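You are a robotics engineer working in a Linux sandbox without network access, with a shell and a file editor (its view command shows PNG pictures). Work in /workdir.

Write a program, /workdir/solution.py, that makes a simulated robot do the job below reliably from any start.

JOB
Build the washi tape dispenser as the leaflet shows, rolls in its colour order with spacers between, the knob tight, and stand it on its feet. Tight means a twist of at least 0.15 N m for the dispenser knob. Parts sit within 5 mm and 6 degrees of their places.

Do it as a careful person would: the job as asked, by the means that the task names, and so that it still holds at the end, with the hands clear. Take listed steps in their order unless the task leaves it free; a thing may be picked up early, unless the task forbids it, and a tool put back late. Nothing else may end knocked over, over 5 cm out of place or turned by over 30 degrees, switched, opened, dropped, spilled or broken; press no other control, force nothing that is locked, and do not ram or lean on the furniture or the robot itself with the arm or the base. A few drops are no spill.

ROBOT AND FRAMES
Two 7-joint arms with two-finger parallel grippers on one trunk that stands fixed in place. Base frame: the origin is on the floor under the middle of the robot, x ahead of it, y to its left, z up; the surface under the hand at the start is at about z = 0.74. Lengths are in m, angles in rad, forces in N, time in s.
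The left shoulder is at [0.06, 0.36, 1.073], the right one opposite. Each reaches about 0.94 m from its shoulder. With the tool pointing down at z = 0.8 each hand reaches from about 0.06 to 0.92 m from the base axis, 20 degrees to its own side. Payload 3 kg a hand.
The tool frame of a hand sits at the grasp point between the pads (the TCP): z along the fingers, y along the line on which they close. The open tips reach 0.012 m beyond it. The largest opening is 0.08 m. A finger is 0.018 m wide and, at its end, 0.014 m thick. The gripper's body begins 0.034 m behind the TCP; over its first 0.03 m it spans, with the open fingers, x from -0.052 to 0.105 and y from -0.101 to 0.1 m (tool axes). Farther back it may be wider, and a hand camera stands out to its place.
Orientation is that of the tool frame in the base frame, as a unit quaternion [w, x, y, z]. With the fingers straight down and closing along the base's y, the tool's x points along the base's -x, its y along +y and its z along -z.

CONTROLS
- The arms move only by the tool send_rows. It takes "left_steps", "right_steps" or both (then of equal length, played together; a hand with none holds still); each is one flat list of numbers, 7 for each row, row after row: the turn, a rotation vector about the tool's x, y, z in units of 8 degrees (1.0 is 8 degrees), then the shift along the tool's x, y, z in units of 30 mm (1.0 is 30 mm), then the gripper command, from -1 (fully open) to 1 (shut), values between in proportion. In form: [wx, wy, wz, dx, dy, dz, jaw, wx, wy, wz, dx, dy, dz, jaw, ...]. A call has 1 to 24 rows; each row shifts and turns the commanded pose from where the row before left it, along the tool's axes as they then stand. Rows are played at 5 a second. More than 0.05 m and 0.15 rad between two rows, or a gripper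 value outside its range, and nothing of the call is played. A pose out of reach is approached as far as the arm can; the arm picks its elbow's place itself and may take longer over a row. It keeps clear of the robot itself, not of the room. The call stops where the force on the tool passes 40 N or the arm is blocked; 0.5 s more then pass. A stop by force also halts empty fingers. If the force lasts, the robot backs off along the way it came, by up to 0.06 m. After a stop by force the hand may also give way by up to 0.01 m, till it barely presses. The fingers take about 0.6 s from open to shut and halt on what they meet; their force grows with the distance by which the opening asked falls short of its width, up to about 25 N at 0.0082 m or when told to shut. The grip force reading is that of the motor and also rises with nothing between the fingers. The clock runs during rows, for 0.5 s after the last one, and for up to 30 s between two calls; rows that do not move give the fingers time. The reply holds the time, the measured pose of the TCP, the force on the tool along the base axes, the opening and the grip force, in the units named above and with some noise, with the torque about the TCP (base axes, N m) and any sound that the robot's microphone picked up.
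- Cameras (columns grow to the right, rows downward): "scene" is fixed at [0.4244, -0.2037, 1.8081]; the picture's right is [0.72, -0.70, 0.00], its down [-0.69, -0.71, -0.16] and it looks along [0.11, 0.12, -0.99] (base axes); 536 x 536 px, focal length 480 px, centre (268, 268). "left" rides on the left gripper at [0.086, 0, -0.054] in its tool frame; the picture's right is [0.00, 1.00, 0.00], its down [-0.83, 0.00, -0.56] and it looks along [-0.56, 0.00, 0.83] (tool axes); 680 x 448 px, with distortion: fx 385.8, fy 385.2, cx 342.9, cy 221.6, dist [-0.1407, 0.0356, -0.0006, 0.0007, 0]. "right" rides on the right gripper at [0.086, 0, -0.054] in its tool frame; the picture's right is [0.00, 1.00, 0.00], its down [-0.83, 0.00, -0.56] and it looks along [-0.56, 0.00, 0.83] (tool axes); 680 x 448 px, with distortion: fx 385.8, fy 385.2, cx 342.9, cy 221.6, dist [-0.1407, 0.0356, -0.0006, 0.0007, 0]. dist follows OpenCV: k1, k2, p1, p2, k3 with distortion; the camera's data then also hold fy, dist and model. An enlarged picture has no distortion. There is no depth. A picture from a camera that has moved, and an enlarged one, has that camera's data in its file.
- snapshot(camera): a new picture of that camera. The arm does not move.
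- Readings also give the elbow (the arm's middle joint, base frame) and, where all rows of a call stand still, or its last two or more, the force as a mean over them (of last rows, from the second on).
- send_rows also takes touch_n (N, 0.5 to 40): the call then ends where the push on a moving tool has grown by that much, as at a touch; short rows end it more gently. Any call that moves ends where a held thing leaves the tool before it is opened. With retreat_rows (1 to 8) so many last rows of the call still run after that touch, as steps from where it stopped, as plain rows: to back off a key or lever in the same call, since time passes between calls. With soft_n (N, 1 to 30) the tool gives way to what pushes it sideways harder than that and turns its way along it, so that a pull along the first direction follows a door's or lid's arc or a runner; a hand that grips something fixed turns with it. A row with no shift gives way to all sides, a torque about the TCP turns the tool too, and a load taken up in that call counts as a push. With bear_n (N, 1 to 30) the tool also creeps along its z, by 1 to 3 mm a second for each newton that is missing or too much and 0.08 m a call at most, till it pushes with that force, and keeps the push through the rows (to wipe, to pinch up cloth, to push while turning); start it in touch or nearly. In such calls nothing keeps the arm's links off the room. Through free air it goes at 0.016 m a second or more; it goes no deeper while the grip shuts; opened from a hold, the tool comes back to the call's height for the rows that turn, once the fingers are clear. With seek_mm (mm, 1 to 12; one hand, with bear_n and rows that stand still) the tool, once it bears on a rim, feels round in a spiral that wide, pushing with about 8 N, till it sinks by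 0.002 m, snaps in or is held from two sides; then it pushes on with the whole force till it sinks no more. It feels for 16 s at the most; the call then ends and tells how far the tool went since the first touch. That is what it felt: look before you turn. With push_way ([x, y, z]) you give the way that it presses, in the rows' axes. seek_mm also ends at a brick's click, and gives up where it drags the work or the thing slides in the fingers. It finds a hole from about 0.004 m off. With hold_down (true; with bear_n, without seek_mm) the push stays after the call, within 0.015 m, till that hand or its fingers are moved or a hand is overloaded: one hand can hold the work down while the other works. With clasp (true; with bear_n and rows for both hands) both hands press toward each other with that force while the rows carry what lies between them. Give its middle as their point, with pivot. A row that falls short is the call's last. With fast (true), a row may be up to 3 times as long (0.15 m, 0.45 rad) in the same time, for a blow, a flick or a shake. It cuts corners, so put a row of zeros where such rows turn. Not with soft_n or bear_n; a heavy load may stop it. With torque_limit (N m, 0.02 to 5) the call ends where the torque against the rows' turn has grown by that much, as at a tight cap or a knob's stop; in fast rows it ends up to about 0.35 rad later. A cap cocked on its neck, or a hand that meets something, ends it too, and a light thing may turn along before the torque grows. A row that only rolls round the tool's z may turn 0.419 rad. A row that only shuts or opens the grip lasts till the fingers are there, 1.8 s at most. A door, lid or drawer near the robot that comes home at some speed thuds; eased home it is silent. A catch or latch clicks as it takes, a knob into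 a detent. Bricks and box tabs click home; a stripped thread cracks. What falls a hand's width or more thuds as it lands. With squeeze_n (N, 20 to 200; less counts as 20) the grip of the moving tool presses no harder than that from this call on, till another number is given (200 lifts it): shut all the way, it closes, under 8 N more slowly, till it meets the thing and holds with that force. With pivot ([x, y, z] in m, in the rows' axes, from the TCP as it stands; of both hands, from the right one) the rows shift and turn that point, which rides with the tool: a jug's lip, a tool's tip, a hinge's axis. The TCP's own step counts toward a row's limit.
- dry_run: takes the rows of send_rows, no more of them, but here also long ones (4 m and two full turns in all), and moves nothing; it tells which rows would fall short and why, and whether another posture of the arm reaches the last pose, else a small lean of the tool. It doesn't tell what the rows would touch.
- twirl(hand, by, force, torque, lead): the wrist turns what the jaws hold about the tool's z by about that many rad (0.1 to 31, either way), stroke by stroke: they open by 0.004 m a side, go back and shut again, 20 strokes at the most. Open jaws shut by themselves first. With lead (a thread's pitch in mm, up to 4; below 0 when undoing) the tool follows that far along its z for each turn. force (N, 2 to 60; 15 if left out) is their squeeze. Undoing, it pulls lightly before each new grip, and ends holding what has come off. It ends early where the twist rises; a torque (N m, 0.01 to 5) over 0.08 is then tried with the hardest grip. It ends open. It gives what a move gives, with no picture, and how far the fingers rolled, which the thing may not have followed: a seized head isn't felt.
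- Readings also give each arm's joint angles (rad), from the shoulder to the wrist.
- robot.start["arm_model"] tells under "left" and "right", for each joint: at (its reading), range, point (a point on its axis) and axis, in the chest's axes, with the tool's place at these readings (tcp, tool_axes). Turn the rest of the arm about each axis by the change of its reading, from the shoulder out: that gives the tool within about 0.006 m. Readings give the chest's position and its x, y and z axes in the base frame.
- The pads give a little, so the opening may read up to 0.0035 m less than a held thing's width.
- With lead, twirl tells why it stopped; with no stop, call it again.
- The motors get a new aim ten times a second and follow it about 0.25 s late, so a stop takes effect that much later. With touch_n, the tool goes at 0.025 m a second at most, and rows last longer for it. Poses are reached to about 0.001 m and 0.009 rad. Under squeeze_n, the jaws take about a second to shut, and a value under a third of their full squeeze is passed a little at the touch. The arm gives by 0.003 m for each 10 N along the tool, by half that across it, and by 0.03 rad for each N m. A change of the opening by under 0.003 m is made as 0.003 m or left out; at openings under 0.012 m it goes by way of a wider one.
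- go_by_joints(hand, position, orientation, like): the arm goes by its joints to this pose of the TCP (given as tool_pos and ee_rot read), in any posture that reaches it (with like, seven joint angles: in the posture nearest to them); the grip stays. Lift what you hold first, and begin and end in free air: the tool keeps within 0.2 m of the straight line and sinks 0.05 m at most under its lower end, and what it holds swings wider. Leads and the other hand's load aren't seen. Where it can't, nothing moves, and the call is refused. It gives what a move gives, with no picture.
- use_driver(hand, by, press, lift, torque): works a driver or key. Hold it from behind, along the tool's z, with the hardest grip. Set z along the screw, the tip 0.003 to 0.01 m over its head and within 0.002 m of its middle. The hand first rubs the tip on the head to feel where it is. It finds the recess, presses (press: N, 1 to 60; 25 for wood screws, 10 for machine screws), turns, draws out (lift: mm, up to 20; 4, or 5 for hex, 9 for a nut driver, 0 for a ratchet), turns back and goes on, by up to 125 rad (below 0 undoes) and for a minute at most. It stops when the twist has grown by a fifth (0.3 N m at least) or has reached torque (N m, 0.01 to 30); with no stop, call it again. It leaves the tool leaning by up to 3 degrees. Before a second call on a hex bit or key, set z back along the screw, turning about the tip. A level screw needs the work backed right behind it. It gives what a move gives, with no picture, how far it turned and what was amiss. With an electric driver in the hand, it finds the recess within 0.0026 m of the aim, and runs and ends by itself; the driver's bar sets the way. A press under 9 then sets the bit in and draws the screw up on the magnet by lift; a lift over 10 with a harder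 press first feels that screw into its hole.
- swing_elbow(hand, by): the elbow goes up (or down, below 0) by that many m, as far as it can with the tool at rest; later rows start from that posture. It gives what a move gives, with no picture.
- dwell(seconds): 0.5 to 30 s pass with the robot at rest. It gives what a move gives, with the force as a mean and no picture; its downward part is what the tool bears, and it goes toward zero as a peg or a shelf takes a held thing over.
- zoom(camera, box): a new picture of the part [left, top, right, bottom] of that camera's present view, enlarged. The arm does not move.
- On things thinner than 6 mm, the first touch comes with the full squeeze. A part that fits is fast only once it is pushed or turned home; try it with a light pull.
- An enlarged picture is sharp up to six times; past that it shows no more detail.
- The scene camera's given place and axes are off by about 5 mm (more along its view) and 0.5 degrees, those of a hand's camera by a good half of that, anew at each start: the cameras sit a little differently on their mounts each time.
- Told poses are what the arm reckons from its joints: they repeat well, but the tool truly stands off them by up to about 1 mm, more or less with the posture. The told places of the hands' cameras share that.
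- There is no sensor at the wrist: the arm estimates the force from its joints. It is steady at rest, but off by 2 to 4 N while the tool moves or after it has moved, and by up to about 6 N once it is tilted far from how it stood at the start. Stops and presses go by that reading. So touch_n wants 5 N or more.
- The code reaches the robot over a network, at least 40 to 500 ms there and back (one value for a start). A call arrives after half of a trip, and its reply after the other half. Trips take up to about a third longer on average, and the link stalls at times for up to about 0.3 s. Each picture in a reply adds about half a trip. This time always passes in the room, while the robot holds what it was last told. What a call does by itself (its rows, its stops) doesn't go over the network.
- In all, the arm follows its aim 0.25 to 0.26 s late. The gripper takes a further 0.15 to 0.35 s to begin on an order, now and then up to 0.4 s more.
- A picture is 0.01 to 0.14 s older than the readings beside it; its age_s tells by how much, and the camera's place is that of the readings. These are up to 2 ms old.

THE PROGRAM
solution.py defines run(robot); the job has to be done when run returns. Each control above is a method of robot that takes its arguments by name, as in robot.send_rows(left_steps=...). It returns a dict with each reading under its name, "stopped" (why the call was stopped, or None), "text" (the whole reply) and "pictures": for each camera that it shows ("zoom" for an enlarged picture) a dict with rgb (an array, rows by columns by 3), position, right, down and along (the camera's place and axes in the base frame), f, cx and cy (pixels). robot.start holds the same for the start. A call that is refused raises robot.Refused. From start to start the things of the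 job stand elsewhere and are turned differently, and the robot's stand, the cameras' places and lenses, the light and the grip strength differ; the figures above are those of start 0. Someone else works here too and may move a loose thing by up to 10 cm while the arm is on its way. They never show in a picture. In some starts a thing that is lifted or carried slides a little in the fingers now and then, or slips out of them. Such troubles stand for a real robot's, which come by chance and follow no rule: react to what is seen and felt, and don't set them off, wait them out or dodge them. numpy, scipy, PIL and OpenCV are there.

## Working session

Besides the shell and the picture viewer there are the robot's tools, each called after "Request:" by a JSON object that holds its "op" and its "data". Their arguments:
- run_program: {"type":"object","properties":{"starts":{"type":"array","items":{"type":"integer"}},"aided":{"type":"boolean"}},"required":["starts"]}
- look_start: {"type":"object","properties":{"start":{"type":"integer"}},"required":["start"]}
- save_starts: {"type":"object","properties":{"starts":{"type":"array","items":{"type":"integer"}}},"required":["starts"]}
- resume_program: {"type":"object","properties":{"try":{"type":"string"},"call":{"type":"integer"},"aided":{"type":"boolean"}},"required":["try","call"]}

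Start 0 reads:
clock: 0.0
left_tool_pos: [0.6548, 0.2446, 1.1162]
left_ee_rot: [0.0, 0.0, 1.0, 0.0]
left_ft_force: [0.0, 0.0, 0.0]
left_moment: [0.0, 0.0, 0.0]
left_opening: 0.08
left_finger_force: 0.1
left_joint angles: [0.119, 0.148, 0.079, 1.763, -0.012, 1.23, 0.199]
left_elbow: [0.186, 0.338, 1.373]
right_tool_pos: [0.6242, -0.2118, 1.0572]
right_ee_rot: [0.0, 0.0, 1.0, 0.0]
right_ft_force: [0.0, 0.0, 0.0]
right_moment: [0.0, 0.0, 0.0]
right_opening: 0.08
right_finger_force: 0.1
right_joint angles: [0.18, 0.119, 0.08, 1.957, -0.01, 1.068, 0.265]
right_elbow: [0.1761, -0.3319, 1.3769]
chest position: [-0.0002, 0.0002, 1.0731]
chest axes: [[1.0, 0.0, 0.0], [0.0, 1.0, 0.0], [0.0, 0.0, 1.0]]
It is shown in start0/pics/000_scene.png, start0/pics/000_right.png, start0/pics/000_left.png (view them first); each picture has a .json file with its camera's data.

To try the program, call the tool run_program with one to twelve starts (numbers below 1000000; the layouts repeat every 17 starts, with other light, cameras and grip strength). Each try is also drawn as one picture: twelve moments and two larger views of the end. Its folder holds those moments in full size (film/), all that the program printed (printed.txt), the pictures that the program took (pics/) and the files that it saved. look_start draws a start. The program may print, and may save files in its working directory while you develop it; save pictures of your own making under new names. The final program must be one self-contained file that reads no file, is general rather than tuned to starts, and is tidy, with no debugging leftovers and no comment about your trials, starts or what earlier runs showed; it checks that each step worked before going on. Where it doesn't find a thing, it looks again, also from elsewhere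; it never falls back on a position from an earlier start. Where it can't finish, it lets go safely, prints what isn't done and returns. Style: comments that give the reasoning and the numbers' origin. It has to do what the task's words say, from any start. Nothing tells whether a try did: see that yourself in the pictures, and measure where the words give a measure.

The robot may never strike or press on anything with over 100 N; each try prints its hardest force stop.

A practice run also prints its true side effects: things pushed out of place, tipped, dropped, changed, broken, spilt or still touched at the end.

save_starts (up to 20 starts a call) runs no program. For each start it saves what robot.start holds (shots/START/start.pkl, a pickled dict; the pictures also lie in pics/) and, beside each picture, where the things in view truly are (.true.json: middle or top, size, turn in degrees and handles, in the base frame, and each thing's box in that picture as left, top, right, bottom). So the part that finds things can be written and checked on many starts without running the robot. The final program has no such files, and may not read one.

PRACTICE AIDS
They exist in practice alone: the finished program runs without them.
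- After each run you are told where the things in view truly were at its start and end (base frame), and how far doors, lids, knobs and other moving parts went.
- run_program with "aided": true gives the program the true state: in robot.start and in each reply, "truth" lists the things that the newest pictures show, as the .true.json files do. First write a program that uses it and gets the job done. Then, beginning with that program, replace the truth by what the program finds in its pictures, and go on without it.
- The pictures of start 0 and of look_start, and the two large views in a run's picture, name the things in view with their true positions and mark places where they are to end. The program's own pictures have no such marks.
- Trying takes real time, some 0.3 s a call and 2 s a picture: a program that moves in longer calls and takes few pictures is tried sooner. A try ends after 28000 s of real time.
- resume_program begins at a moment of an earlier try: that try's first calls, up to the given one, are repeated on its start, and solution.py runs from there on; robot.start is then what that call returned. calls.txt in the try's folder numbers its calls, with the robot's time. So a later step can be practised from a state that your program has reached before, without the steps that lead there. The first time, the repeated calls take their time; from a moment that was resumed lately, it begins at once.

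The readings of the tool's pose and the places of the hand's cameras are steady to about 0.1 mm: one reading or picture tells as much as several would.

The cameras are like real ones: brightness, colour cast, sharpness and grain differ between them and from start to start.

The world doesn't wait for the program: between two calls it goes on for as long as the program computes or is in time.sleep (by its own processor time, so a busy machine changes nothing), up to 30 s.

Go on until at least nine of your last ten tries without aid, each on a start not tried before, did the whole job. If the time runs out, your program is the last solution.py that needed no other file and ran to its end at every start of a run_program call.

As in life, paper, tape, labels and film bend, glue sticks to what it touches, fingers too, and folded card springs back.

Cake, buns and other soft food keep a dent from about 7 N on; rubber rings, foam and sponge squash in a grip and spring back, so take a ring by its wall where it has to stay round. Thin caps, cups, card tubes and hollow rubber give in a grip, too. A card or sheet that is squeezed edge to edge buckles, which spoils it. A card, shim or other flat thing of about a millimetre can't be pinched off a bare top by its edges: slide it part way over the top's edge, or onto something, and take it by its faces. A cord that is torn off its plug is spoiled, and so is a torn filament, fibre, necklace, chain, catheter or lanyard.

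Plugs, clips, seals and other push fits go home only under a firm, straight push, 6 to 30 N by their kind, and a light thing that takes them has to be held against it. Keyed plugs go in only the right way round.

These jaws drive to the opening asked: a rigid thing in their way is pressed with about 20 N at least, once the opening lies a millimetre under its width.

```bash
cd /workdir; ls -laR . | head -50; cat start0/pics/*.json; nproc; free -g; python3 -c "import numpy, scipy, cv2, PIL; print(numpy.__version__, scipy.__version__, cv2.__version__, PIL.__version__)"; pip list 2>/dev/null
```

```text
.:
total 16
drwxr-xr-x  4 agent agent 4096 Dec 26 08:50 .
drwxr-xr-x 22 root  root  4096 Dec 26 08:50 ..
drwxr-xr-x  2 agent agent 4096 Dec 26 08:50 pics
drwxr-xr-x  3 agent agent 4096 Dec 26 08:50 start0

./pics:
total 8
drwxr-xr-x 2 agent agent 4096 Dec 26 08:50 .
drwxr-xr-x 4 agent agent 4096 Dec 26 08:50 ..

./start0:
total 12
drwxr-xr-x 3 agent agent 4096 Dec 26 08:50 .
drwxr-xr-x 4 agent agent 4096 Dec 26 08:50 ..
drwxr-xr-x 2 agent agent 4096 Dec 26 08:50 pics

./start0/pics:
total 1240
drwxr-xr-x 2 agent agent   4096 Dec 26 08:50 .
drwxr-xr-x 3 agent agent   4096 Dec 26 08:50 ..
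-rw-r--r-- 1 agent agent    272 Jan  1  1970 000_left.json
-rw-r--r-- 1 agent agent 434374 Jan  1  1970 000_left.png
-rw-r--r-- 1 agent agent    273 Jan  1  1970 000_right.json
-rw-r--r-- 1 agent agent 390967 Jan  1  1970 000_right.png
-rw-r--r-- 1 agent agent    196 Jan  1  1970 000_scene.json
-rw-r--r-- 1 agent agent 417335 Jan  1  1970 000_scene.png
{"position": [0.5683, 0.2443, 1.1711], "right": [-0.0002, 1.0, 0.0013], "down": [0.827, -0.0006, 0.5622], "along": [0.5622, 0.0012, -0.827], "f": 385.8, "cx": 342.9, "cy": 221.6, "fy": 385.2, "dist": [-0.1407, 0.0356, -0.0006, 0.0007, 0], "model": "radial", "age_s": 0.03}{"position": [0.5371, -0.2112, 1.1116], "right": [-0.0007, 1.0, 0.0011], "down": [0.8273, -0.0, 0.5618], "along": [0.5618, 0.0013, -0.8273], "f": 385.8, "cx": 342.9, "cy": 221.6, "fy": 385.2, "dist": [-0.1407, 0.0356, -0.0006, 0.0007, 0], "model": "radial", "age_s": 0.033}{"position": [0.4244, -0.2037, 1.8081], "right": [0.7188, -0.6952, 0.0], "down": [-0.6862, -0.7096, -0.16], "along": [0.1112, 0.115, -0.9871], "f": 480.3, "cx": 268.0, "cy": 268.0, "age_s": 0.039}2
               total        used        free      shared  buff/cache   available
Mem:               3           0           3           0           0           3
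Swap:              0           0           0
2.3.5 1.16.1 4.12.0 12.3.0
```

View /workdir/start0/pics/000_scene.png

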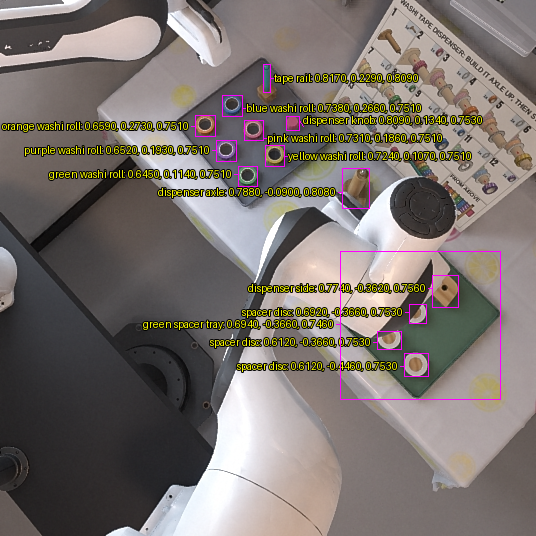

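View /workdir/start0/pics/000_right.png

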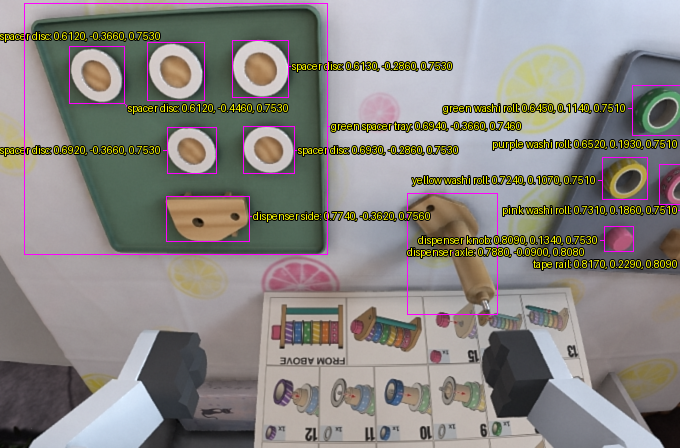

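View /workdir/start0/pics/000_left.png

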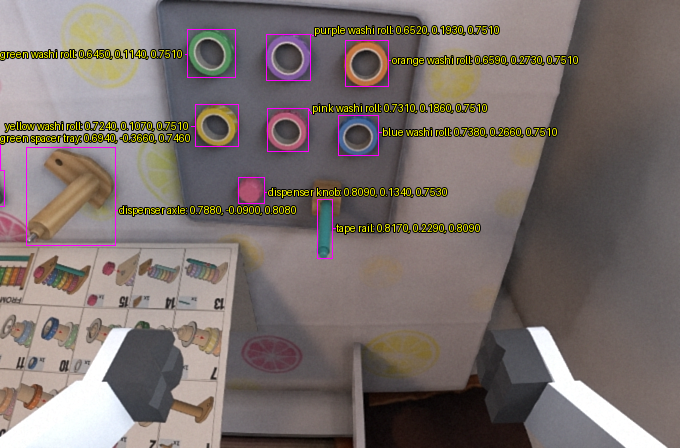

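Request:
{"op": "save_starts", "data": {"starts": [0,1,2,3,4,5,6,7,8,9,10,11,12,13,14,15,16]}}

```text
shots/0: start.pkl, pics/000_scene.true.json, pics/000_right.true.json, pics/000_left.true.json
shots/1: start.pkl, pics/000_scene.true.json, pics/000_right.true.json, pics/000_left.true.json
shots/2: start.pkl, pics/000_scene.true.json, pics/000_right.true.json, pics/000_left.true.json
shots/3: start.pkl, pics/000_scene.true.json, pics/000_right.true.json, pics/000_left.true.json
shots/4: start.pkl, pics/000_scene.true.json, pics/000_right.true.json, pics/000_left.true.json
shots/5: start.pkl, pics/000_scene.true.json, pics/000_right.true.json, pics/000_left.true.json
shots/6: start.pkl, pics/000_scene.true.json, pics/000_right.true.json, pics/000_left.true.json
shots/7: start.pkl, pics/000_scene.true.json, pics/000_right.true.json, pics/000_left.true.json
shots/8: start.pkl, pics/000_scene.true.json, pics/000_right.true.json, pics/000_left.true.json
shots/9: start.pkl, pics/000_scene.true.json, pics/000_right.true.json, pics/000_left.true.json
shots/10: start.pkl, pics/000_scene.true.json, pics/000_right.true.json, pics/000_left.true.json
shots/11: start.pkl, pics/000_scene.true.json, pics/000_right.true.json, pics/000_left.true.json
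shots/12: start.pkl, pics/000_scene.true.json, pics/000_right.true.json, pics/000_left.true.json
shots/13: start.pkl, pics/000_scene.true.json, pics/000_right.true.json, pics/000_left.true.json
shots/14: start.pkl, pics/000_scene.true.json, pics/000_right.true.json, pics/000_left.true.json
shots/15: start.pkl, pics/000_scene.true.json, pics/000_right.true.json, pics/000_left.true.json
shots/16: start.pkl, pics/000_scene.true.json, pics/000_right.true.json, pics/000_left.true.json
```

```bash
cd /workdir; ls -la shots/0 shots/0/pics; cat shots/0/pics/000_scene.true.json; echo; cat shots/0/pics/000_right.true.json; echo; python3 -c "
import pickle
s=pickle.load(open('shots/0/start.pkl','rb'))
for k,v in s.items():
    if k=='pictures':
        for c,p in v.items():
            print(c,{a:(b if a!='rgb' else b.shape) for a,b in p.items()})
    else: print(k,v)
"
```

```text
shots/0:
total 2644
drwxr-xr-x  3 agent agent    4096 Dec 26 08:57 .
drwxr-xr-x 19 agent agent    4096 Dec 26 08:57 ..
drwxr-xr-x  2 agent agent    4096 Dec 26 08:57 pics
-rw-r--r--  1 agent agent 2694581 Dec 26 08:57 start.pkl

shots/0/pics:
total 1232
drwxr-xr-x 2 agent agent   4096 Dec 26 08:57 .
drwxr-xr-x 3 agent agent   4096 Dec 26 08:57 ..
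-rw-r--r-- 1 agent agent    272 Jan  1  1970 000_left.json
-rw-r--r-- 1 agent agent 437502 Jan  1  1970 000_left.png
-rw-r--r-- 1 agent agent   2647 Jan  1  1970 000_left.true.json
-rw-r--r-- 1 agent agent    273 Jan  1  1970 000_right.json
-rw-r--r-- 1 agent agent 378582 Jan  1  1970 000_right.png
-rw-r--r-- 1 agent agent   2763 Jan  1  1970 000_right.true.json
-rw-r--r-- 1 agent agent    196 Jan  1  1970 000_scene.json
-rw-r--r-- 1 agent agent 407705 Jan  1  1970 000_scene.png
-rw-r--r-- 1 agent agent   2769 Jan  1  1970 000_scene.true.json
{"time_s": 0.0, "things": [{"name": "dispenser axle", "centre": [0.788, -0.09, 0.808], "size": [0.056, 0.089, 0.136], "yaw": -53.0, "tilt": 0, "foot_top_z": [0.74, 0.876], "box": [342, 168, 369, 208]}, {"name": "pink washi roll", "centre": [0.731, 0.186, 0.751], "size": [0.043, 0.043, 0.015], "yaw": -95.0, "tilt": 0, "foot_top_z": [0.744, 0.759], "box": [244, 120, 263, 140]}, {"name": "spacer disc", "centre": [0.613, -0.286, 0.753], "size": [0.05, 0.05, 0.003], "yaw": -90.0, "tilt": 0, "foot_top_z": [0.752, 0.755]}, {"name": "orange washi roll", "centre": [0.659, 0.273, 0.751], "size": [0.043, 0.043, 0.015], "yaw": -95.0, "tilt": 0, "foot_top_z": [0.744, 0.759], "box": [195, 115, 215, 136]}, {"name": "spacer disc", "centre": [0.612, -0.366, 0.753], "size": [0.05, 0.05, 0.003], "yaw": -90.0, "tilt": 0, "foot_top_z": [0.752, 0.755], "box": [377, 331, 401, 349]}, {"name": "yellow washi roll", "centre": [0.724, 0.107, 0.751], "size": [0.043, 0.043, 0.015], "yaw": -95.0, "tilt": 0, "foot_top_z": [0.744, 0.759], "box": [265, 145, 284, 166]}, {"name": "spacer disc", "centre": [0.612, -0.446, 0.753], "size": [0.05, 0.05, 0.003], "yaw": -90.0, "tilt": 0, "foot_top_z": [0.752, 0.755], "box": [404, 353, 428, 376]}, {"name": "green washi roll",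 "centre": [0.645, 0.114, 0.751], "size": [0.043, 0.043, 0.015], "yaw": -95.0, "tilt": 0, "foot_top_z": [0.744, 0.759], "box": [238, 166, 257, 186]}, {"name": "spacer disc", "centre": [0.693, -0.286, 0.753], "size": [0.05, 0.05, 0.003], "yaw": -90.0, "tilt": 0, "foot_top_z": [0.752, 0.755]}, {"name": "blue washi roll", "centre": [0.738, 0.266, 0.751], "size": [0.043, 0.043, 0.015], "yaw": -95.0, "tilt": 0, "foot_top_z": [0.744, 0.759], "box": [222, 95, 242, 116]}, {"name": "spacer disc", "centre": [0.692, -0.366, 0.753], "size": [0.05, 0.05, 0.003], "yaw": -90.0, "tilt": 0, "foot_top_z": [0.752, 0.755], "box": [409, 304, 426, 323]}, {"name": "purple washi roll", "centre": [0.652, 0.193, 0.751], "size": [0.043, 0.043, 0.015], "yaw": -95.0, "tilt": 0, "foot_top_z": [0.744, 0.759], "box": [216, 140, 236, 161]}, {"name": "tape rail", "centre": [0.817, 0.229, 0.809], "size": [0.013, 0.013, 0.123], "yaw": -95.0, "tilt": 0, "foot_top_z": [0.748, 0.871], "box": [263, 64, 270, 92]}, {"name": "dispenser side", "centre": [0.774, -0.362, 0.756], "size": [0.056, 0.089, 0.009], "yaw": 180.0, "tilt": 0, "foot_top_z": [0.752, 0.761], "box": [432, 275, 458, 307]}, {"name": "dispenser knob", "centre": [0.809, 0.134, 0.753], "size": [0.03, 0.03, 0.018], "yaw": -95.0, "tilt": 0, "foot_top_z": [0.744, 0.762], "box": [286, 116, 299, 130]}, {"name": "green spacer tray", "centre": [0.694, -0.366, 0.746], "size": [0.27, 0.27, 0.012], "yaw": -90.0, "tilt": 0, "foot_top_z": [0.74, 0.752], "box": [340, 251, 500, 399]}]}
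{"time_s": 0.0, "things": [{"name": "dispenser axle", "centre": [0.788, -0.09, 0.808], "size": [0.056, 0.089, 0.136], "yaw": -53.0, "tilt": 0, "foot_top_z": [0.74, 0.876], "box": [407, 193, 497, 314]}, {"name": "pink washi roll", "centre": [0.731, 0.186, 0.751], "size": [0.043, 0.043, 0.015], "yaw": -95.0, "tilt": 0, "foot_top_z": [0.744, 0.759], "box": [659, 164, 699, 204]}, {"name": "spacer disc", "centre": [0.613, -0.286, 0.753], "size": [0.05, 0.05, 0.003], "yaw": -90.0, "tilt": 0, "foot_top_z": [0.752, 0.755], "box": [232, 40, 288, 97]}, {"name": "orange washi roll", "centre": [0.659, 0.273, 0.751], "size": [0.043, 0.043, 0.015], "yaw": -95.0, "tilt": 0, "foot_top_z": [0.744, 0.759]}, {"name": "spacer disc", "centre": [0.612, -0.366, 0.753], "size": [0.05, 0.05, 0.003], "yaw": -90.0, "tilt": 0, "foot_top_z": [0.752, 0.755], "box": [147, 42, 204, 100]}, {"name": "yellow washi roll", "centre": [0.724, 0.107, 0.751], "size": [0.043, 0.043, 0.015], "yaw": -95.0, "tilt": 0, "foot_top_z": [0.744, 0.759], "box": [602, 157, 647, 199]}, {"name": "spacer disc", "centre": [0.612, -0.446, 0.753], "size": [0.05, 0.05, 0.003], "yaw": -90.0, "tilt": 0, "foot_top_z": [0.752, 0.755], "box": [69, 46, 124, 103]}, {"name": "green washi roll", "centre": [0.645, 0.114, 0.751], "size": [0.043, 0.043, 0.015], "yaw": -95.0, "tilt": 0, "foot_top_z": [0.744, 0.759], "box": [632, 85, 685, 135]}, {"name": "spacer disc", "centre": [0.693, -0.286, 0.753], "size": [0.05, 0.05, 0.003], "yaw": -90.0, "tilt": 0, "foot_top_z": [0.752, 0.755], "box": [243, 126, 294, 173]}, {"name": "blue washi roll", "centre": [0.738, 0.266, 0.751], "size": [0.043, 0.043, 0.015], "yaw": -95.0, "tilt": 0, "foot_top_z": [0.744, 0.759]}, {"name": "spacer disc", "centre": [0.692, -0.366, 0.753], "size": [0.05, 0.05, 0.003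], "yaw": -90.0, "tilt": 0, "foot_top_z": [0.752, 0.755], "box": [167, 127, 216, 173]}, {"name": "purple washi roll", "centre": [0.652, 0.193, 0.751], "size": [0.043, 0.043, 0.015], "yaw": -95.0, "tilt": 0, "foot_top_z": [0.744, 0.759], "box": [695, 119, 698, 134]}, {"name": "tape rail", "centre": [0.817, 0.229, 0.809], "size": [0.013, 0.013, 0.123], "yaw": -95.0, "tilt": 0, "foot_top_z": [0.748, 0.871], "box": [684, 249, 699, 269]}, {"name": "dispenser side", "centre": [0.774, -0.362, 0.756], "size": [0.056, 0.089, 0.009], "yaw": 180.0, "tilt": 0, "foot_top_z": [0.752, 0.761], "box": [166, 196, 249, 241]}, {"name": "dispenser knob", "centre": [0.809, 0.134, 0.753], "size": [0.03, 0.03, 0.018], "yaw": -95.0, "tilt": 0, "foot_top_z": [0.744, 0.762], "box": [604, 226, 633, 251]}, {"name": "green spacer tray", "centre": [0.694, -0.366, 0.746], "size": [0.27, 0.27, 0.012], "yaw": -90.0, "tilt": 0, "foot_top_z": [0.74, 0.752], "box": [24, 3, 327, 254]}]}
stopped None
text clock: 0.0
left_tool_pos: [0.6548, 0.2446, 1.1162]
left_ee_rot: [0.0, 0.0, 1.0, 0.0]
left_ft_force: [0.0, 0.0, 0.0]
left_moment: [0.0, 0.0, 0.0]
left_opening: 0.08
left_finger_force: 0.1
left_joint angles: [0.119, 0.148, 0.079, 1.763, -0.012, 1.23, 0.199]
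left_elbow: [0.186, 0.338, 1.373]
right_tool_pos: [0.6242, -0.2118, 1.0572]
right_ee_rot: [0.0, 0.0, 1.0, 0.0]
right_ft_force: [0.0, 0.0, 0.0]
right_moment: [0.0, 0.0, 0.0]
right_opening: 0.08
right_finger_force: 0.1
right_joint angles: [0.18, 0.119, 0.08, 1.957, -0.01, 1.068, 0.265]
right_elbow: [0.1761, -0.3319, 1.3769]
chest position: [-0.0002, 0.0002, 1.0731]
chest axes: [[1.0, 0.0, 0.0], [0.0, 1.0, 0.0], [0.0, 0.0, 1.0]]
clock 0.0
left_tool_pos [0.6548, 0.2446, 1.1162]
left_ee_rot [0.0, 0.0, 1.0, 0.0]
left_ft_force [0.0, 0.0, 0.0]
left_moment [0.0, 0.0, 0.0]
left_opening 0.08
left_finger_force 0.1
left_joint angles [0.119, 0.148, 0.079, 1.763, -0.012, 1.23, 0.199]
left_elbow [0.186, 0.338, 1.373]
right_tool_pos [0.6242, -0.2118, 1.0572]
right_ee_rot [0.0, 0.0, 1.0, 0.0]
right_ft_force [0.0, 0.0, 0.0]
right_moment [0.0, 0.0, 0.0]
right_opening 0.08
right_finger_force 0.1
right_joint angles [0.18, 0.119, 0.08, 1.957, -0.01, 1.068, 0.265]
right_elbow [0.1761, -0.3319, 1.3769]
chest position [-0.0002, 0.0002, 1.0731]
chest axes [[1.0, 0.0, 0.0], [0.0, 1.0, 0.0], [0.0, 0.0, 1.0]]
scene {'position': array([ 0.4244, -0.2037,  1.8081]), 'right': array([ 0.7188, -0.6952,  0.    ]), 'down': array([-0.6862, -0.7096, -0.16  ]), 'along': array([ 0.1112,  0.115 , -0.9871]), 'f': 480.3, 'cx': 268.0, 'cy': 268.0, 'age_s': 0.039, 'rgb': (536, 536, 3)}
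right {'position': array([ 0.5371, -0.2112,  1.1116]), 'right': array([-7.0e-04,  1.0e+00,  1.1e-03]), 'down': array([ 0.8273, -0.    ,  0.5618]), 'along': array([ 0.5618,  0.0013, -0.8273]), 'f': 385.8, 'cx': 342.9, 'cy': 221.6, 'fy': 385.2, 'dist': array([-0.1407,  0.0356, -0.0006,  0.0007,  0.    ]), 'model': 'radial', 'age_s': 0.033, 'rgb': (448, 680, 3)}
left {'position': array([0.5683, 0.2443, 1.1711]), 'right': array([-2.0e-04,  1.0e+00,  1.3e-03]), 'down': array([ 8.270e-01, -6.000e-04,  5.622e-01]), 'along': array([ 0.5622,  0.0012, -0.827 ]), 'f': 385.8, 'cx': 342.9, 'cy': 221.6, 'fy': 385.2, 'dist': array([-0.1407,  0.0356, -0.0006,  0.0007,  0.    ]), 'model': 'radial', 'age_s': 0.03, 'rgb': (448, 680, 3)}
arm_model {'left': {'at': [0.11781, 0.14835, 0.07889, 1.76261, -0.01292, 1.23063, 0.19984], 'range': [[-2.86234, 2.86234], [-1.72788, 1.72788], [-2.86234, 2.86234], [0.10472, 3.03687], [-2.86234, 2.86234], [-0.57596, 3.12414], [-3.64774, 2.07694]], 'point': [[0.06, 0.36, 0.0], [0.06, 0.36, 0.0], [0.1064, 0.3545, 0.3125], [0.1864, 0.3385, 0.3004], [0.5684, 0.2621, 0.2502], [0.5684, 0.2621, 0.2502], [0.6547, 0.2446, 0.1433]], 'axis': [[0.0, 0.0, -1.0], [0.1176, 0.9931, 0.0], [-0.1468, 0.0174, -0.989], [0.1946, 0.9808, -0.0116], [-0.9241, 0.1873, 0.3331], [0.1989, 0.98, 0.0005], [-0.0006, -0.0004, 1.0]], 'slides': [False, False, False, False, False, False, False], 'tcp': [0.6548, 0.2447, 0.0433], 'tool_axes': [[-1.0, 0.0004, -0.0006], [0.0004, 1.0, 0.0004], [0.0006, 0.0004, -1.0]]}, 'right': {'at': [0.17907, 0.11868, 0.08098, 1.95582, -0.01082, 1.06779, 0.26477], 'range': [[-2.86234, 2.86234], [-1.72788, 1.72788], [-2.86234, 2.86234], [0.10472, 3.03687], [-2.86234, 2.86234], [-0.57596, 3.12414], [-3.64774, 2.07694]], 'point': [[0.06, -0.36, 0.0], [0.06, -0.36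, 0.0], [0.0968, -0.3533, 0.3138], [0.176, -0.3322, 0.304], [0.5393, -0.2346, 0.1911], [0.5393, -0.2346, 0.1911], [0.6242, -0.2116, 0.0841]], 'axis': [[0.0, 0.0, 1.0], [-0.1782, 0.984, 0.0], [0.1165, 0.0211, 0.993], [-0.2566, 0.9665, 0.0096], [0.8455, 0.2293, -0.4822], [-0.2617, 0.9652, 0.0], [-0.0001, 0.0, -1.0]], 'slides': [False, False, False, False, False, False, False], 'tcp': [0.6242, -0.2116, -0.0159], 'tool_axes': [[-1.0, 0.0, 0.0001], [0.0, 1.0, 0.0], [-0.0001, 0.0, -1.0]]}}
```

```bash
cd /workdir; mkdir -p view; python3 -c "
import cv2, numpy as np
for g,(a,b) in enumerate([(0,6),(6,12),(12,17)]):
    ims=[cv2.imread(f'shots/{i}/pics/000_scene.png') for i in range(a,b)]
    while len(ims)<6: ims.append(ims[0]*0)
    cv2.imwrite(f'view/sc{g}.png',np.vstack([np.hstack(ims[:3]),np.hstack(ims[3:])]))
"
python3 - <<'E'
import json
for i in range(17):
    d={}
    for c in ['scene','left','right']:
        for t in json.load(open(f'/workdir/shots/{i}/pics/000_{c}.true.json'))['things']:
            d[(t['name'],tuple(t['centre']))]=t
    print('---',i, json.load(open(f'/workdir/shots/{i}/pics/000_scene.json'))['position'])
    for k in sorted(d):
        t=d[k]
        if 'spacer disc' in k[0] or 'roll' in k[0]: continue
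        print('  ',t['name'],t['centre'],t['size'],t['yaw'],t['foot_top_z'])
    print('  ',[(k[0].split()[0],k[1][:2]) for k in sorted(d) if 'roll' in k[0]], set(tuple(d[k]['size']) for k in d if 'roll' in k[0]))
    print('  ',[(k[1][:2]) for k in sorted(d) if 'disc' in k[0]], set(tuple(d[k]['size']) for k in d if 'disc' in k[0]))
E
```

```text
--- 0 [0.4244, -0.2037, 1.8081]
   dispenser axle [0.788, -0.09, 0.808] [0.056, 0.089, 0.136] -53.0 [0.74, 0.876]
   dispenser knob [0.809, 0.134, 0.753] [0.03, 0.03, 0.018] -95.0 [0.744, 0.762]
   dispenser side [0.774, -0.362, 0.756] [0.056, 0.089, 0.009] 180.0 [0.752, 0.761]
   green spacer tray [0.694, -0.366, 0.746] [0.27, 0.27, 0.012] -90.0 [0.74, 0.752]
   tape rail [0.817, 0.229, 0.809] [0.013, 0.013, 0.123] -95.0 [0.748, 0.871]
   [('blue', (0.738, 0.266)), ('green', (0.645, 0.114)), ('orange', (0.659, 0.273)), ('pink', (0.731, 0.186)), ('purple', (0.652, 0.193)), ('yellow', (0.724, 0.107))] {(0.043, 0.043, 0.015)}
   [(0.612, -0.446), (0.612, -0.366), (0.613, -0.286), (0.692, -0.366), (0.693, -0.286)] {(0.05, 0.05, 0.003)}
--- 1 [0.2973, -0.5982, 1.4867]
   dispenser axle [0.556, 0.09, 0.808] [0.056, 0.089, 0.136] 51.0 [0.74, 0.876]
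   dispenser knob [0.672, 0.33, 0.753] [0.03, 0.03, 0.018] -85.0 [0.744, 0.762]
   dispenser side [0.683, -0.179, 0.756] [0.056, 0.089, 0.009] 174.0 [0.752, 0.761]
   grey tape tray [0.588, 0.368, 0.757] [0.27, 0.27, 0.034] -85.0 [0.74, 0.774]
   tape rail [0.663, 0.425, 0.809] [0.013, 0.013, 0.123] -85.0 [0.748, 0.871]
   [('blue', (0.579, 0.447)), ('green', (0.514, 0.28)), ('orange', (0.499, 0.44)), ('pink', (0.586, 0.367)), ('purple', (0.506, 0.36)), ('yellow', (0.593, 0.288))] {(0.043, 0.043, 0.015)}
   [(0.513, -0.247), (0.521, -0.167), (0.529, -0.088), (0.601, -0.175), (0.609, -0.096)] {(0.05, 0.05, 0.003)}
--- 2 [0.4474, 0.7161, 1.4492]
   dispenser axle [0.572, -0.013, 0.808] [0.056, 0.089, 0.136] 11.0 [0.74, 0.876]
   dispenser knob [0.692, 0.224, 0.753] [0.03, 0.03, 0.018] -85.0 [0.744, 0.762]
   dispenser side [0.701, -0.267, 0.756] [0.056, 0.089, 0.009] -178.0 [0.752, 0.761]
   green spacer tray [0.621, -0.275, 0.746] [0.27, 0.27, 0.012] -88.0 [0.74, 0.752]
   tape rail [0.684, 0.319, 0.809] [0.013, 0.013, 0.123] -85.0 [0.748, 0.871]
   [('blue', (0.6, 0.342)), ('green', (0.534, 0.176)), ('orange', (0.52, 0.335)), ('pink', (0.606, 0.262)), ('purple', (0.527, 0.255)), ('yellow', (0.613, 0.182))] {(0.043, 0.043, 0.015)}
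   [(0.536, -0.197), (0.539, -0.277), (0.542, -0.357), (0.616, -0.195), (0.619, -0.275)] {(0.05, 0.05, 0.003)}
--- 3 [0.3688, -0.821, 1.4341]
   dispenser axle [0.724, 0.018, 0.808] [0.056, 0.089, 0.136] -32.0 [0.74, 0.876]
   dispenser knob [0.78, 0.18, 0.753] [0.03, 0.03, 0.018] -90.0 [0.744, 0.762]
   dispenser side [0.791, -0.319, 0.756] [0.056, 0.089, 0.009] 176.0 [0.752, 0.761]
   green spacer tray [0.711, -0.318, 0.746] [0.27, 0.27, 0.012] -94.0 [0.74, 0.752]
   tape rail [0.78, 0.275, 0.809] [0.013, 0.013, 0.123] -90.0 [0.748, 0.871]
   [('blue', (0.698, 0.305)), ('green', (0.618, 0.145)), ('orange', (0.618, 0.305)), ('pink', (0.698, 0.225)), ('purple', (0.618, 0.225)), ('yellow', (0.698, 0.145))] {(0.043, 0.043, 0.015)}
   [(0.624, -0.392), (0.629, -0.313), (0.634, -0.233), (0.709, -0.318), (0.714, -0.238)] {(0.05, 0.05, 0.003)}
--- 4 [0.0756, -1.0754, 1.152]
   dispenser axle [0.747, 0.001, 0.808] [0.056, 0.089, 0.136] -6.0 [0.74, 0.876]
   dispenser knob [0.773, 0.193, 0.753] [0.03, 0.03, 0.018] -108.0 [0.744, 0.762]
   dispenser side [0.795, -0.257, 0.756] [0.056, 0.089, 0.009] 179.0 [0.752, 0.761]
   grey tape tray [0.71, 0.261, 0.757] [0.27, 0.27, 0.034] -108.0 [0.74, 0.774]
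   tape rail [0.802, 0.284, 0.809] [0.013, 0.013, 0.123] -108.0 [0.748, 0.871]
   [('blue', (0.733, 0.337)), ('green', (0.608, 0.21)), ('orange', (0.657, 0.362)), ('pink', (0.709, 0.261)), ('purple', (0.632, 0.286)), ('yellow', (0.684, 0.185))] {(0.043, 0.043, 0.015)}
   [(0.632, -0.34), (0.633, -0.26), (0.634, -0.18), (0.713, -0.261), (0.714, -0.181)] {(0.05, 0.05, 0.003)}
--- 5 [0.5676, 0.6151, 1.5368]
   dispenser axle [0.863, -0.094, 0.808] [0.056, 0.089, 0.136] 25.0 [0.74, 0.876]
   dispenser knob [0.844, 0.171, 0.753] [0.03, 0.03, 0.018] -95.0 [0.744, 0.762]
   dispenser side [0.869, -0.314, 0.756] [0.056, 0.089, 0.009] -180.0 [0.752, 0.761]
   green spacer tray [0.789, -0.32, 0.746] [0.27, 0.27, 0.012] -90.0 [0.74, 0.752]
   tape rail [0.852, 0.266, 0.809] [0.013, 0.013, 0.123] -95.0 [0.748, 0.871]
   [('blue', (0.772, 0.302)), ('green', (0.68, 0.149)), ('orange', (0.692, 0.308)), ('pink', (0.766, 0.222)), ('purple', (0.686, 0.229)), ('yellow', (0.76, 0.143))] {(0.043, 0.043, 0.015)}
   [(0.707, -0.32), (0.707, -0.24), (0.708, -0.4), (0.787, -0.32), (0.787, -0.24)] {(0.05, 0.05, 0.003)}
--- 6 [0.0085, -1.0389, 1.5945]
   dispenser axle [0.612, -0.158, 0.808] [0.056, 0.089, 0.136] 50.0 [0.74, 0.876]
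   dispenser knob [0.681, 0.103, 0.753] [0.03, 0.03, 0.018] -91.0 [0.744, 0.762]
   dispenser side [0.688, -0.363, 0.756] [0.056, 0.089, 0.009] -179.0 [0.752, 0.761]
   grey tape tray [0.602, 0.15, 0.757] [0.27, 0.27, 0.034] -91.0 [0.74, 0.774]
   tape rail [0.683, 0.198, 0.809] [0.013, 0.013, 0.123] -91.0 [0.748, 0.871]
   [('blue', (0.602, 0.23)), ('green', (0.518, 0.072)), ('orange', (0.522, 0.232)), ('pink', (0.6, 0.15)), ('purple', (0.52, 0.152)), ('yellow', (0.598, 0.07))] {(0.043, 0.043, 0.015)}
   [(0.524, -0.291), (0.526, -0.371), (0.528, -0.451), (0.604, -0.289), (0.606, -0.369)] {(0.05, 0.05, 0.003)}
--- 7 [-0.0735, -0.7499, 1.5973]
   dispenser axle [0.72, 0.031, 0.808] [0.056, 0.089, 0.136] 158.0 [0.74, 0.876]
   dispenser knob [0.791, 0.224, 0.753] [0.03, 0.03, 0.018] -84.0 [0.744, 0.762]
   dispenser side [0.768, -0.262, 0.756] [0.056, 0.089, 0.009] -180.0 [0.752, 0.761]
   green spacer tray [0.688, -0.267, 0.746] [0.27, 0.27, 0.012] -90.0 [0.74, 0.752]
   tape rail [0.781, 0.318, 0.809] [0.013, 0.013, 0.123] -84.0 [0.748, 0.871]
   [('blue', (0.696, 0.34)), ('green', (0.633, 0.172)), ('orange', (0.617, 0.331)), ('pink', (0.704, 0.26)), ('purple', (0.625, 0.252)), ('yellow', (0.713, 0.181))] {(0.043, 0.043, 0.015)}
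   [(0.606, -0.347), (0.606, -0.267), (0.606, -0.187), (0.686, -0.267), (0.686, -0.187)] {(0.05, 0.05, 0.003)}
--- 8 [0.3346, -0.6135, 1.5612]
   dispenser axle [0.776, -0.058, 0.808] [0.056, 0.089, 0.136] -32.0 [0.74, 0.876]
   dispenser knob [0.788, 0.167, 0.753] [0.03, 0.03, 0.018] -92.0 [0.744, 0.762]
   dispenser side [0.769, -0.325, 0.756] [0.056, 0.089, 0.009] 173.0 [0.752, 0.761]
   green spacer tray [0.689, -0.32, 0.746] [0.27, 0.27, 0.012] -97.0 [0.74, 0.752]
   tape rail [0.791, 0.262, 0.809] [0.013, 0.013, 0.123] -92.0 [0.748, 0.871]
   [('blue', (0.71, 0.295)), ('green', (0.625, 0.137)), ('orange', (0.63, 0.297)), ('pink', (0.707, 0.215)), ('purple', (0.627, 0.217)), ('yellow', (0.705, 0.135))] {(0.043, 0.043, 0.015)}
   [(0.598, -0.39), (0.608, -0.311), (0.617, -0.231), (0.687, -0.32), (0.697, -0.241)] {(0.05, 0.05, 0.003)}
--- 9 [-0.025, -0.7704, 1.67]
   dispenser axle [0.703, -0.059, 0.808] [0.056, 0.089, 0.136] 26.0 [0.74, 0.876]
   dispenser knob [0.794, 0.23, 0.753] [0.03, 0.03, 0.018] -96.0 [0.744, 0.762]
   dispenser side [0.772, -0.276, 0.756] [0.056, 0.089, 0.009] 179.0 [0.752, 0.761]
   grey tape tray [0.719, 0.283, 0.757] [0.27, 0.27, 0.034] -96.0 [0.74, 0.774]
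   tape rail [0.804, 0.325, 0.809] [0.013, 0.013, 0.123] -96.0 [0.748, 0.871]
   [('blue', (0.725, 0.363)), ('green', (0.629, 0.212)), ('orange', (0.645, 0.371)), ('pink', (0.717, 0.283)), ('purple', (0.637, 0.291)), ('yellow', (0.709, 0.204))] {(0.043, 0.043, 0.015)}
   [(0.608, -0.358), (0.61, -0.278), (0.612, -0.198), (0.69, -0.279), (0.692, -0.199)] {(0.05, 0.05, 0.003)}
--- 10 [0.7599, -0.7458, 1.5634]
   dispenser axle [0.808, -0.005, 0.808] [0.056, 0.089, 0.136] 63.0 [0.74, 0.876]
   dispenser knob [0.831, 0.205, 0.753] [0.03, 0.03, 0.018] -93.0 [0.744, 0.762]
   dispenser side [0.814, -0.272, 0.756] [0.056, 0.089, 0.009] 180.0 [0.752, 0.761]
   grey tape tray [0.754, 0.255, 0.757] [0.27, 0.27, 0.034] -93.0 [0.74, 0.774]
   tape rail [0.836, 0.3, 0.809] [0.013, 0.013, 0.123] -93.0 [0.748, 0.871]
   [('blue', (0.756, 0.335)), ('green', (0.667, 0.179)), ('orange', (0.676, 0.339)), ('pink', (0.752, 0.255)), ('purple', (0.672, 0.259)), ('yellow', (0.747, 0.175))] {(0.043, 0.043, 0.015)}
   [(0.652, -0.356), (0.652, -0.276), (0.652, -0.196), (0.732, -0.276), (0.732, -0.196)] {(0.05, 0.05, 0.003)}
--- 11 [0.1481, -0.8848, 1.5668]
   dispenser axle [0.721, 0.001, 0.808] [0.056, 0.089, 0.136] 105.0 [0.74, 0.876]
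   dispenser knob [0.84, 0.255, 0.753] [0.03, 0.03, 0.018] -98.0 [0.744, 0.762]
   dispenser side [0.83, -0.22, 0.756] [0.056, 0.089, 0.009] 180.0 [0.752, 0.761]
   green spacer tray [0.75, -0.225, 0.746] [0.27, 0.27, 0.012] -90.0 [0.74, 0.752]
   tape rail [0.853, 0.349, 0.809] [0.013, 0.013, 0.123] -98.0 [0.748, 0.871]
   [('blue', (0.776, 0.39)), ('green', (0.674, 0.243)), ('orange', (0.697, 0.401)), ('pink', (0.765, 0.311)), ('purple', (0.686, 0.322)), ('yellow', (0.754, 0.232))] {(0.043, 0.043, 0.015)}
   [(0.668, -0.305), (0.668, -0.225), (0.668, -0.145), (0.748, -0.225), (0.748, -0.145)] {(0.05, 0.05, 0.003)}
--- 12 [0.288, -0.1809, 2.1827]
   dispenser axle [0.771, -0.148, 0.808] [0.056, 0.089, 0.136] 169.0 [0.74, 0.876]
   dispenser knob [0.769, 0.122, 0.753] [0.03, 0.03, 0.018] -93.0 [0.744, 0.762]
   dispenser side [0.78, -0.37, 0.756] [0.056, 0.089, 0.009] 180.0 [0.752, 0.761]
   green spacer tray [0.7, -0.375, 0.746] [0.27, 0.27, 0.012] -90.0 [0.74, 0.752]
   tape rail [0.774, 0.217, 0.809] [0.013, 0.013, 0.123] -93.0 [0.748, 0.871]
   [('blue', (0.693, 0.251)), ('green', (0.605, 0.095)), ('orange', (0.614, 0.255)), ('pink', (0.689, 0.171)), ('purple', (0.609, 0.175)), ('yellow', (0.685, 0.091))] {(0.043, 0.043, 0.015)}
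   [(0.618, -0.455), (0.618, -0.375), (0.618, -0.295), (0.698, -0.375), (0.698, -0.295)] {(0.05, 0.05, 0.003)}
--- 13 [0.4649, 0.6892, 1.5943]
   dispenser axle [0.759, 0.097, 0.808] [0.056, 0.089, 0.136] -128.0 [0.74, 0.876]
   dispenser knob [0.833, 0.301, 0.753] [0.03, 0.03, 0.018] -103.0 [0.744, 0.762]
   dispenser side [0.816, -0.166, 0.756] [0.056, 0.089, 0.009] -178.0 [0.752, 0.761]
   grey tape tray [0.765, 0.363, 0.757] [0.27, 0.27, 0.034] -103.0 [0.74, 0.774]
   tape rail [0.855, 0.394, 0.809] [0.013, 0.013, 0.123] -103.0 [0.748, 0.871]
   [('blue', (0.782, 0.442)), ('green', (0.667, 0.304)), ('orange', (0.704, 0.46)), ('pink', (0.763, 0.364)), ('purple', (0.686, 0.382)), ('yellow', (0.745, 0.286))] {(0.043, 0.043, 0.015)}
   [(0.652, -0.096), (0.655, -0.176), (0.657, -0.256), (0.732, -0.093), (0.735, -0.173)] {(0.05, 0.05, 0.003)}
--- 14 [0.6046, 0.6551, 1.5505]
   dispenser axle [0.838, -0.109, 0.808] [0.056, 0.089, 0.136] -24.0 [0.74, 0.876]
   dispenser knob [0.813, 0.184, 0.753] [0.03, 0.03, 0.018] -95.0 [0.744, 0.762]
   dispenser side [0.832, -0.326, 0.756] [0.056, 0.089, 0.009] 179.0 [0.752, 0.761]
   grey tape tray [0.737, 0.236, 0.757] [0.27, 0.27, 0.034] -95.0 [0.74, 0.774]
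   tape rail [0.821, 0.279, 0.809] [0.013, 0.013, 0.123] -95.0 [0.748, 0.871]
   [('blue', (0.742, 0.316)), ('green', (0.649, 0.163)), ('orange', (0.662, 0.322)), ('pink', (0.735, 0.236)), ('purple', (0.656, 0.243)), ('yellow', (0.729, 0.156))] {(0.043, 0.043, 0.015)}
   [(0.668, -0.408), (0.67, -0.328), (0.671, -0.248), (0.75, -0.33), (0.751, -0.25)] {(0.05, 0.05, 0.003)}
--- 15 [0.5599, -0.9974, 1.5848]
   dispenser axle [0.735, 0.135, 0.808] [0.056, 0.089, 0.136] 148.0 [0.74, 0.876]
   dispenser knob [0.848, 0.323, 0.753] [0.03, 0.03, 0.018] -92.0 [0.744, 0.762]
   dispenser side [0.872, -0.17, 0.756] [0.056, 0.089, 0.009] 177.0 [0.752, 0.761]
   grey tape tray [0.769, 0.371, 0.757] [0.27, 0.27, 0.034] -92.0 [0.74, 0.774]
   tape rail [0.851, 0.418, 0.809] [0.013, 0.013, 0.123] -92.0 [0.748, 0.871]
   [('blue', (0.77, 0.451)), ('green', (0.684, 0.294)), ('orange', (0.69, 0.454)), ('pink', (0.767, 0.371)), ('purple', (0.687, 0.374)), ('yellow', (0.764, 0.291))] {(0.043, 0.043, 0.015)}
   [(0.706, -0.247), (0.71, -0.167), (0.714, -0.087), (0.79, -0.171), (0.794, -0.091)] {(0.05, 0.05, 0.003)}
--- 16 [0.5223, 0.7286, 1.6032]
   dispenser axle [0.712, 0.131, 0.808] [0.056, 0.089, 0.136] -6.0 [0.74, 0.876]
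   dispenser knob [0.744, 0.333, 0.753] [0.03, 0.03, 0.018] -83.0 [0.744, 0.762]
   dispenser side [0.727, -0.16, 0.756] [0.056, 0.089, 0.009] 179.0 [0.752, 0.761]
   green spacer tray [0.647, -0.163, 0.746] [0.27, 0.27, 0.012] -91.0 [0.74, 0.752]
   tape rail [0.732, 0.427, 0.809] [0.013, 0.013, 0.123] -83.0 [0.748, 0.871]
   [('blue', (0.647, 0.447)), ('green', (0.588, 0.278)), ('orange', (0.568, 0.437)), ('pink', (0.657, 0.368)), ('purple', (0.578, 0.357)), ('yellow', (0.667, 0.288))] {(0.043, 0.043, 0.015)}
   [(0.563, -0.242), (0.565, -0.162), (0.566, -0.082), (0.645, -0.163), (0.646, -0.083)] {(0.05, 0.05, 0.003)}
```

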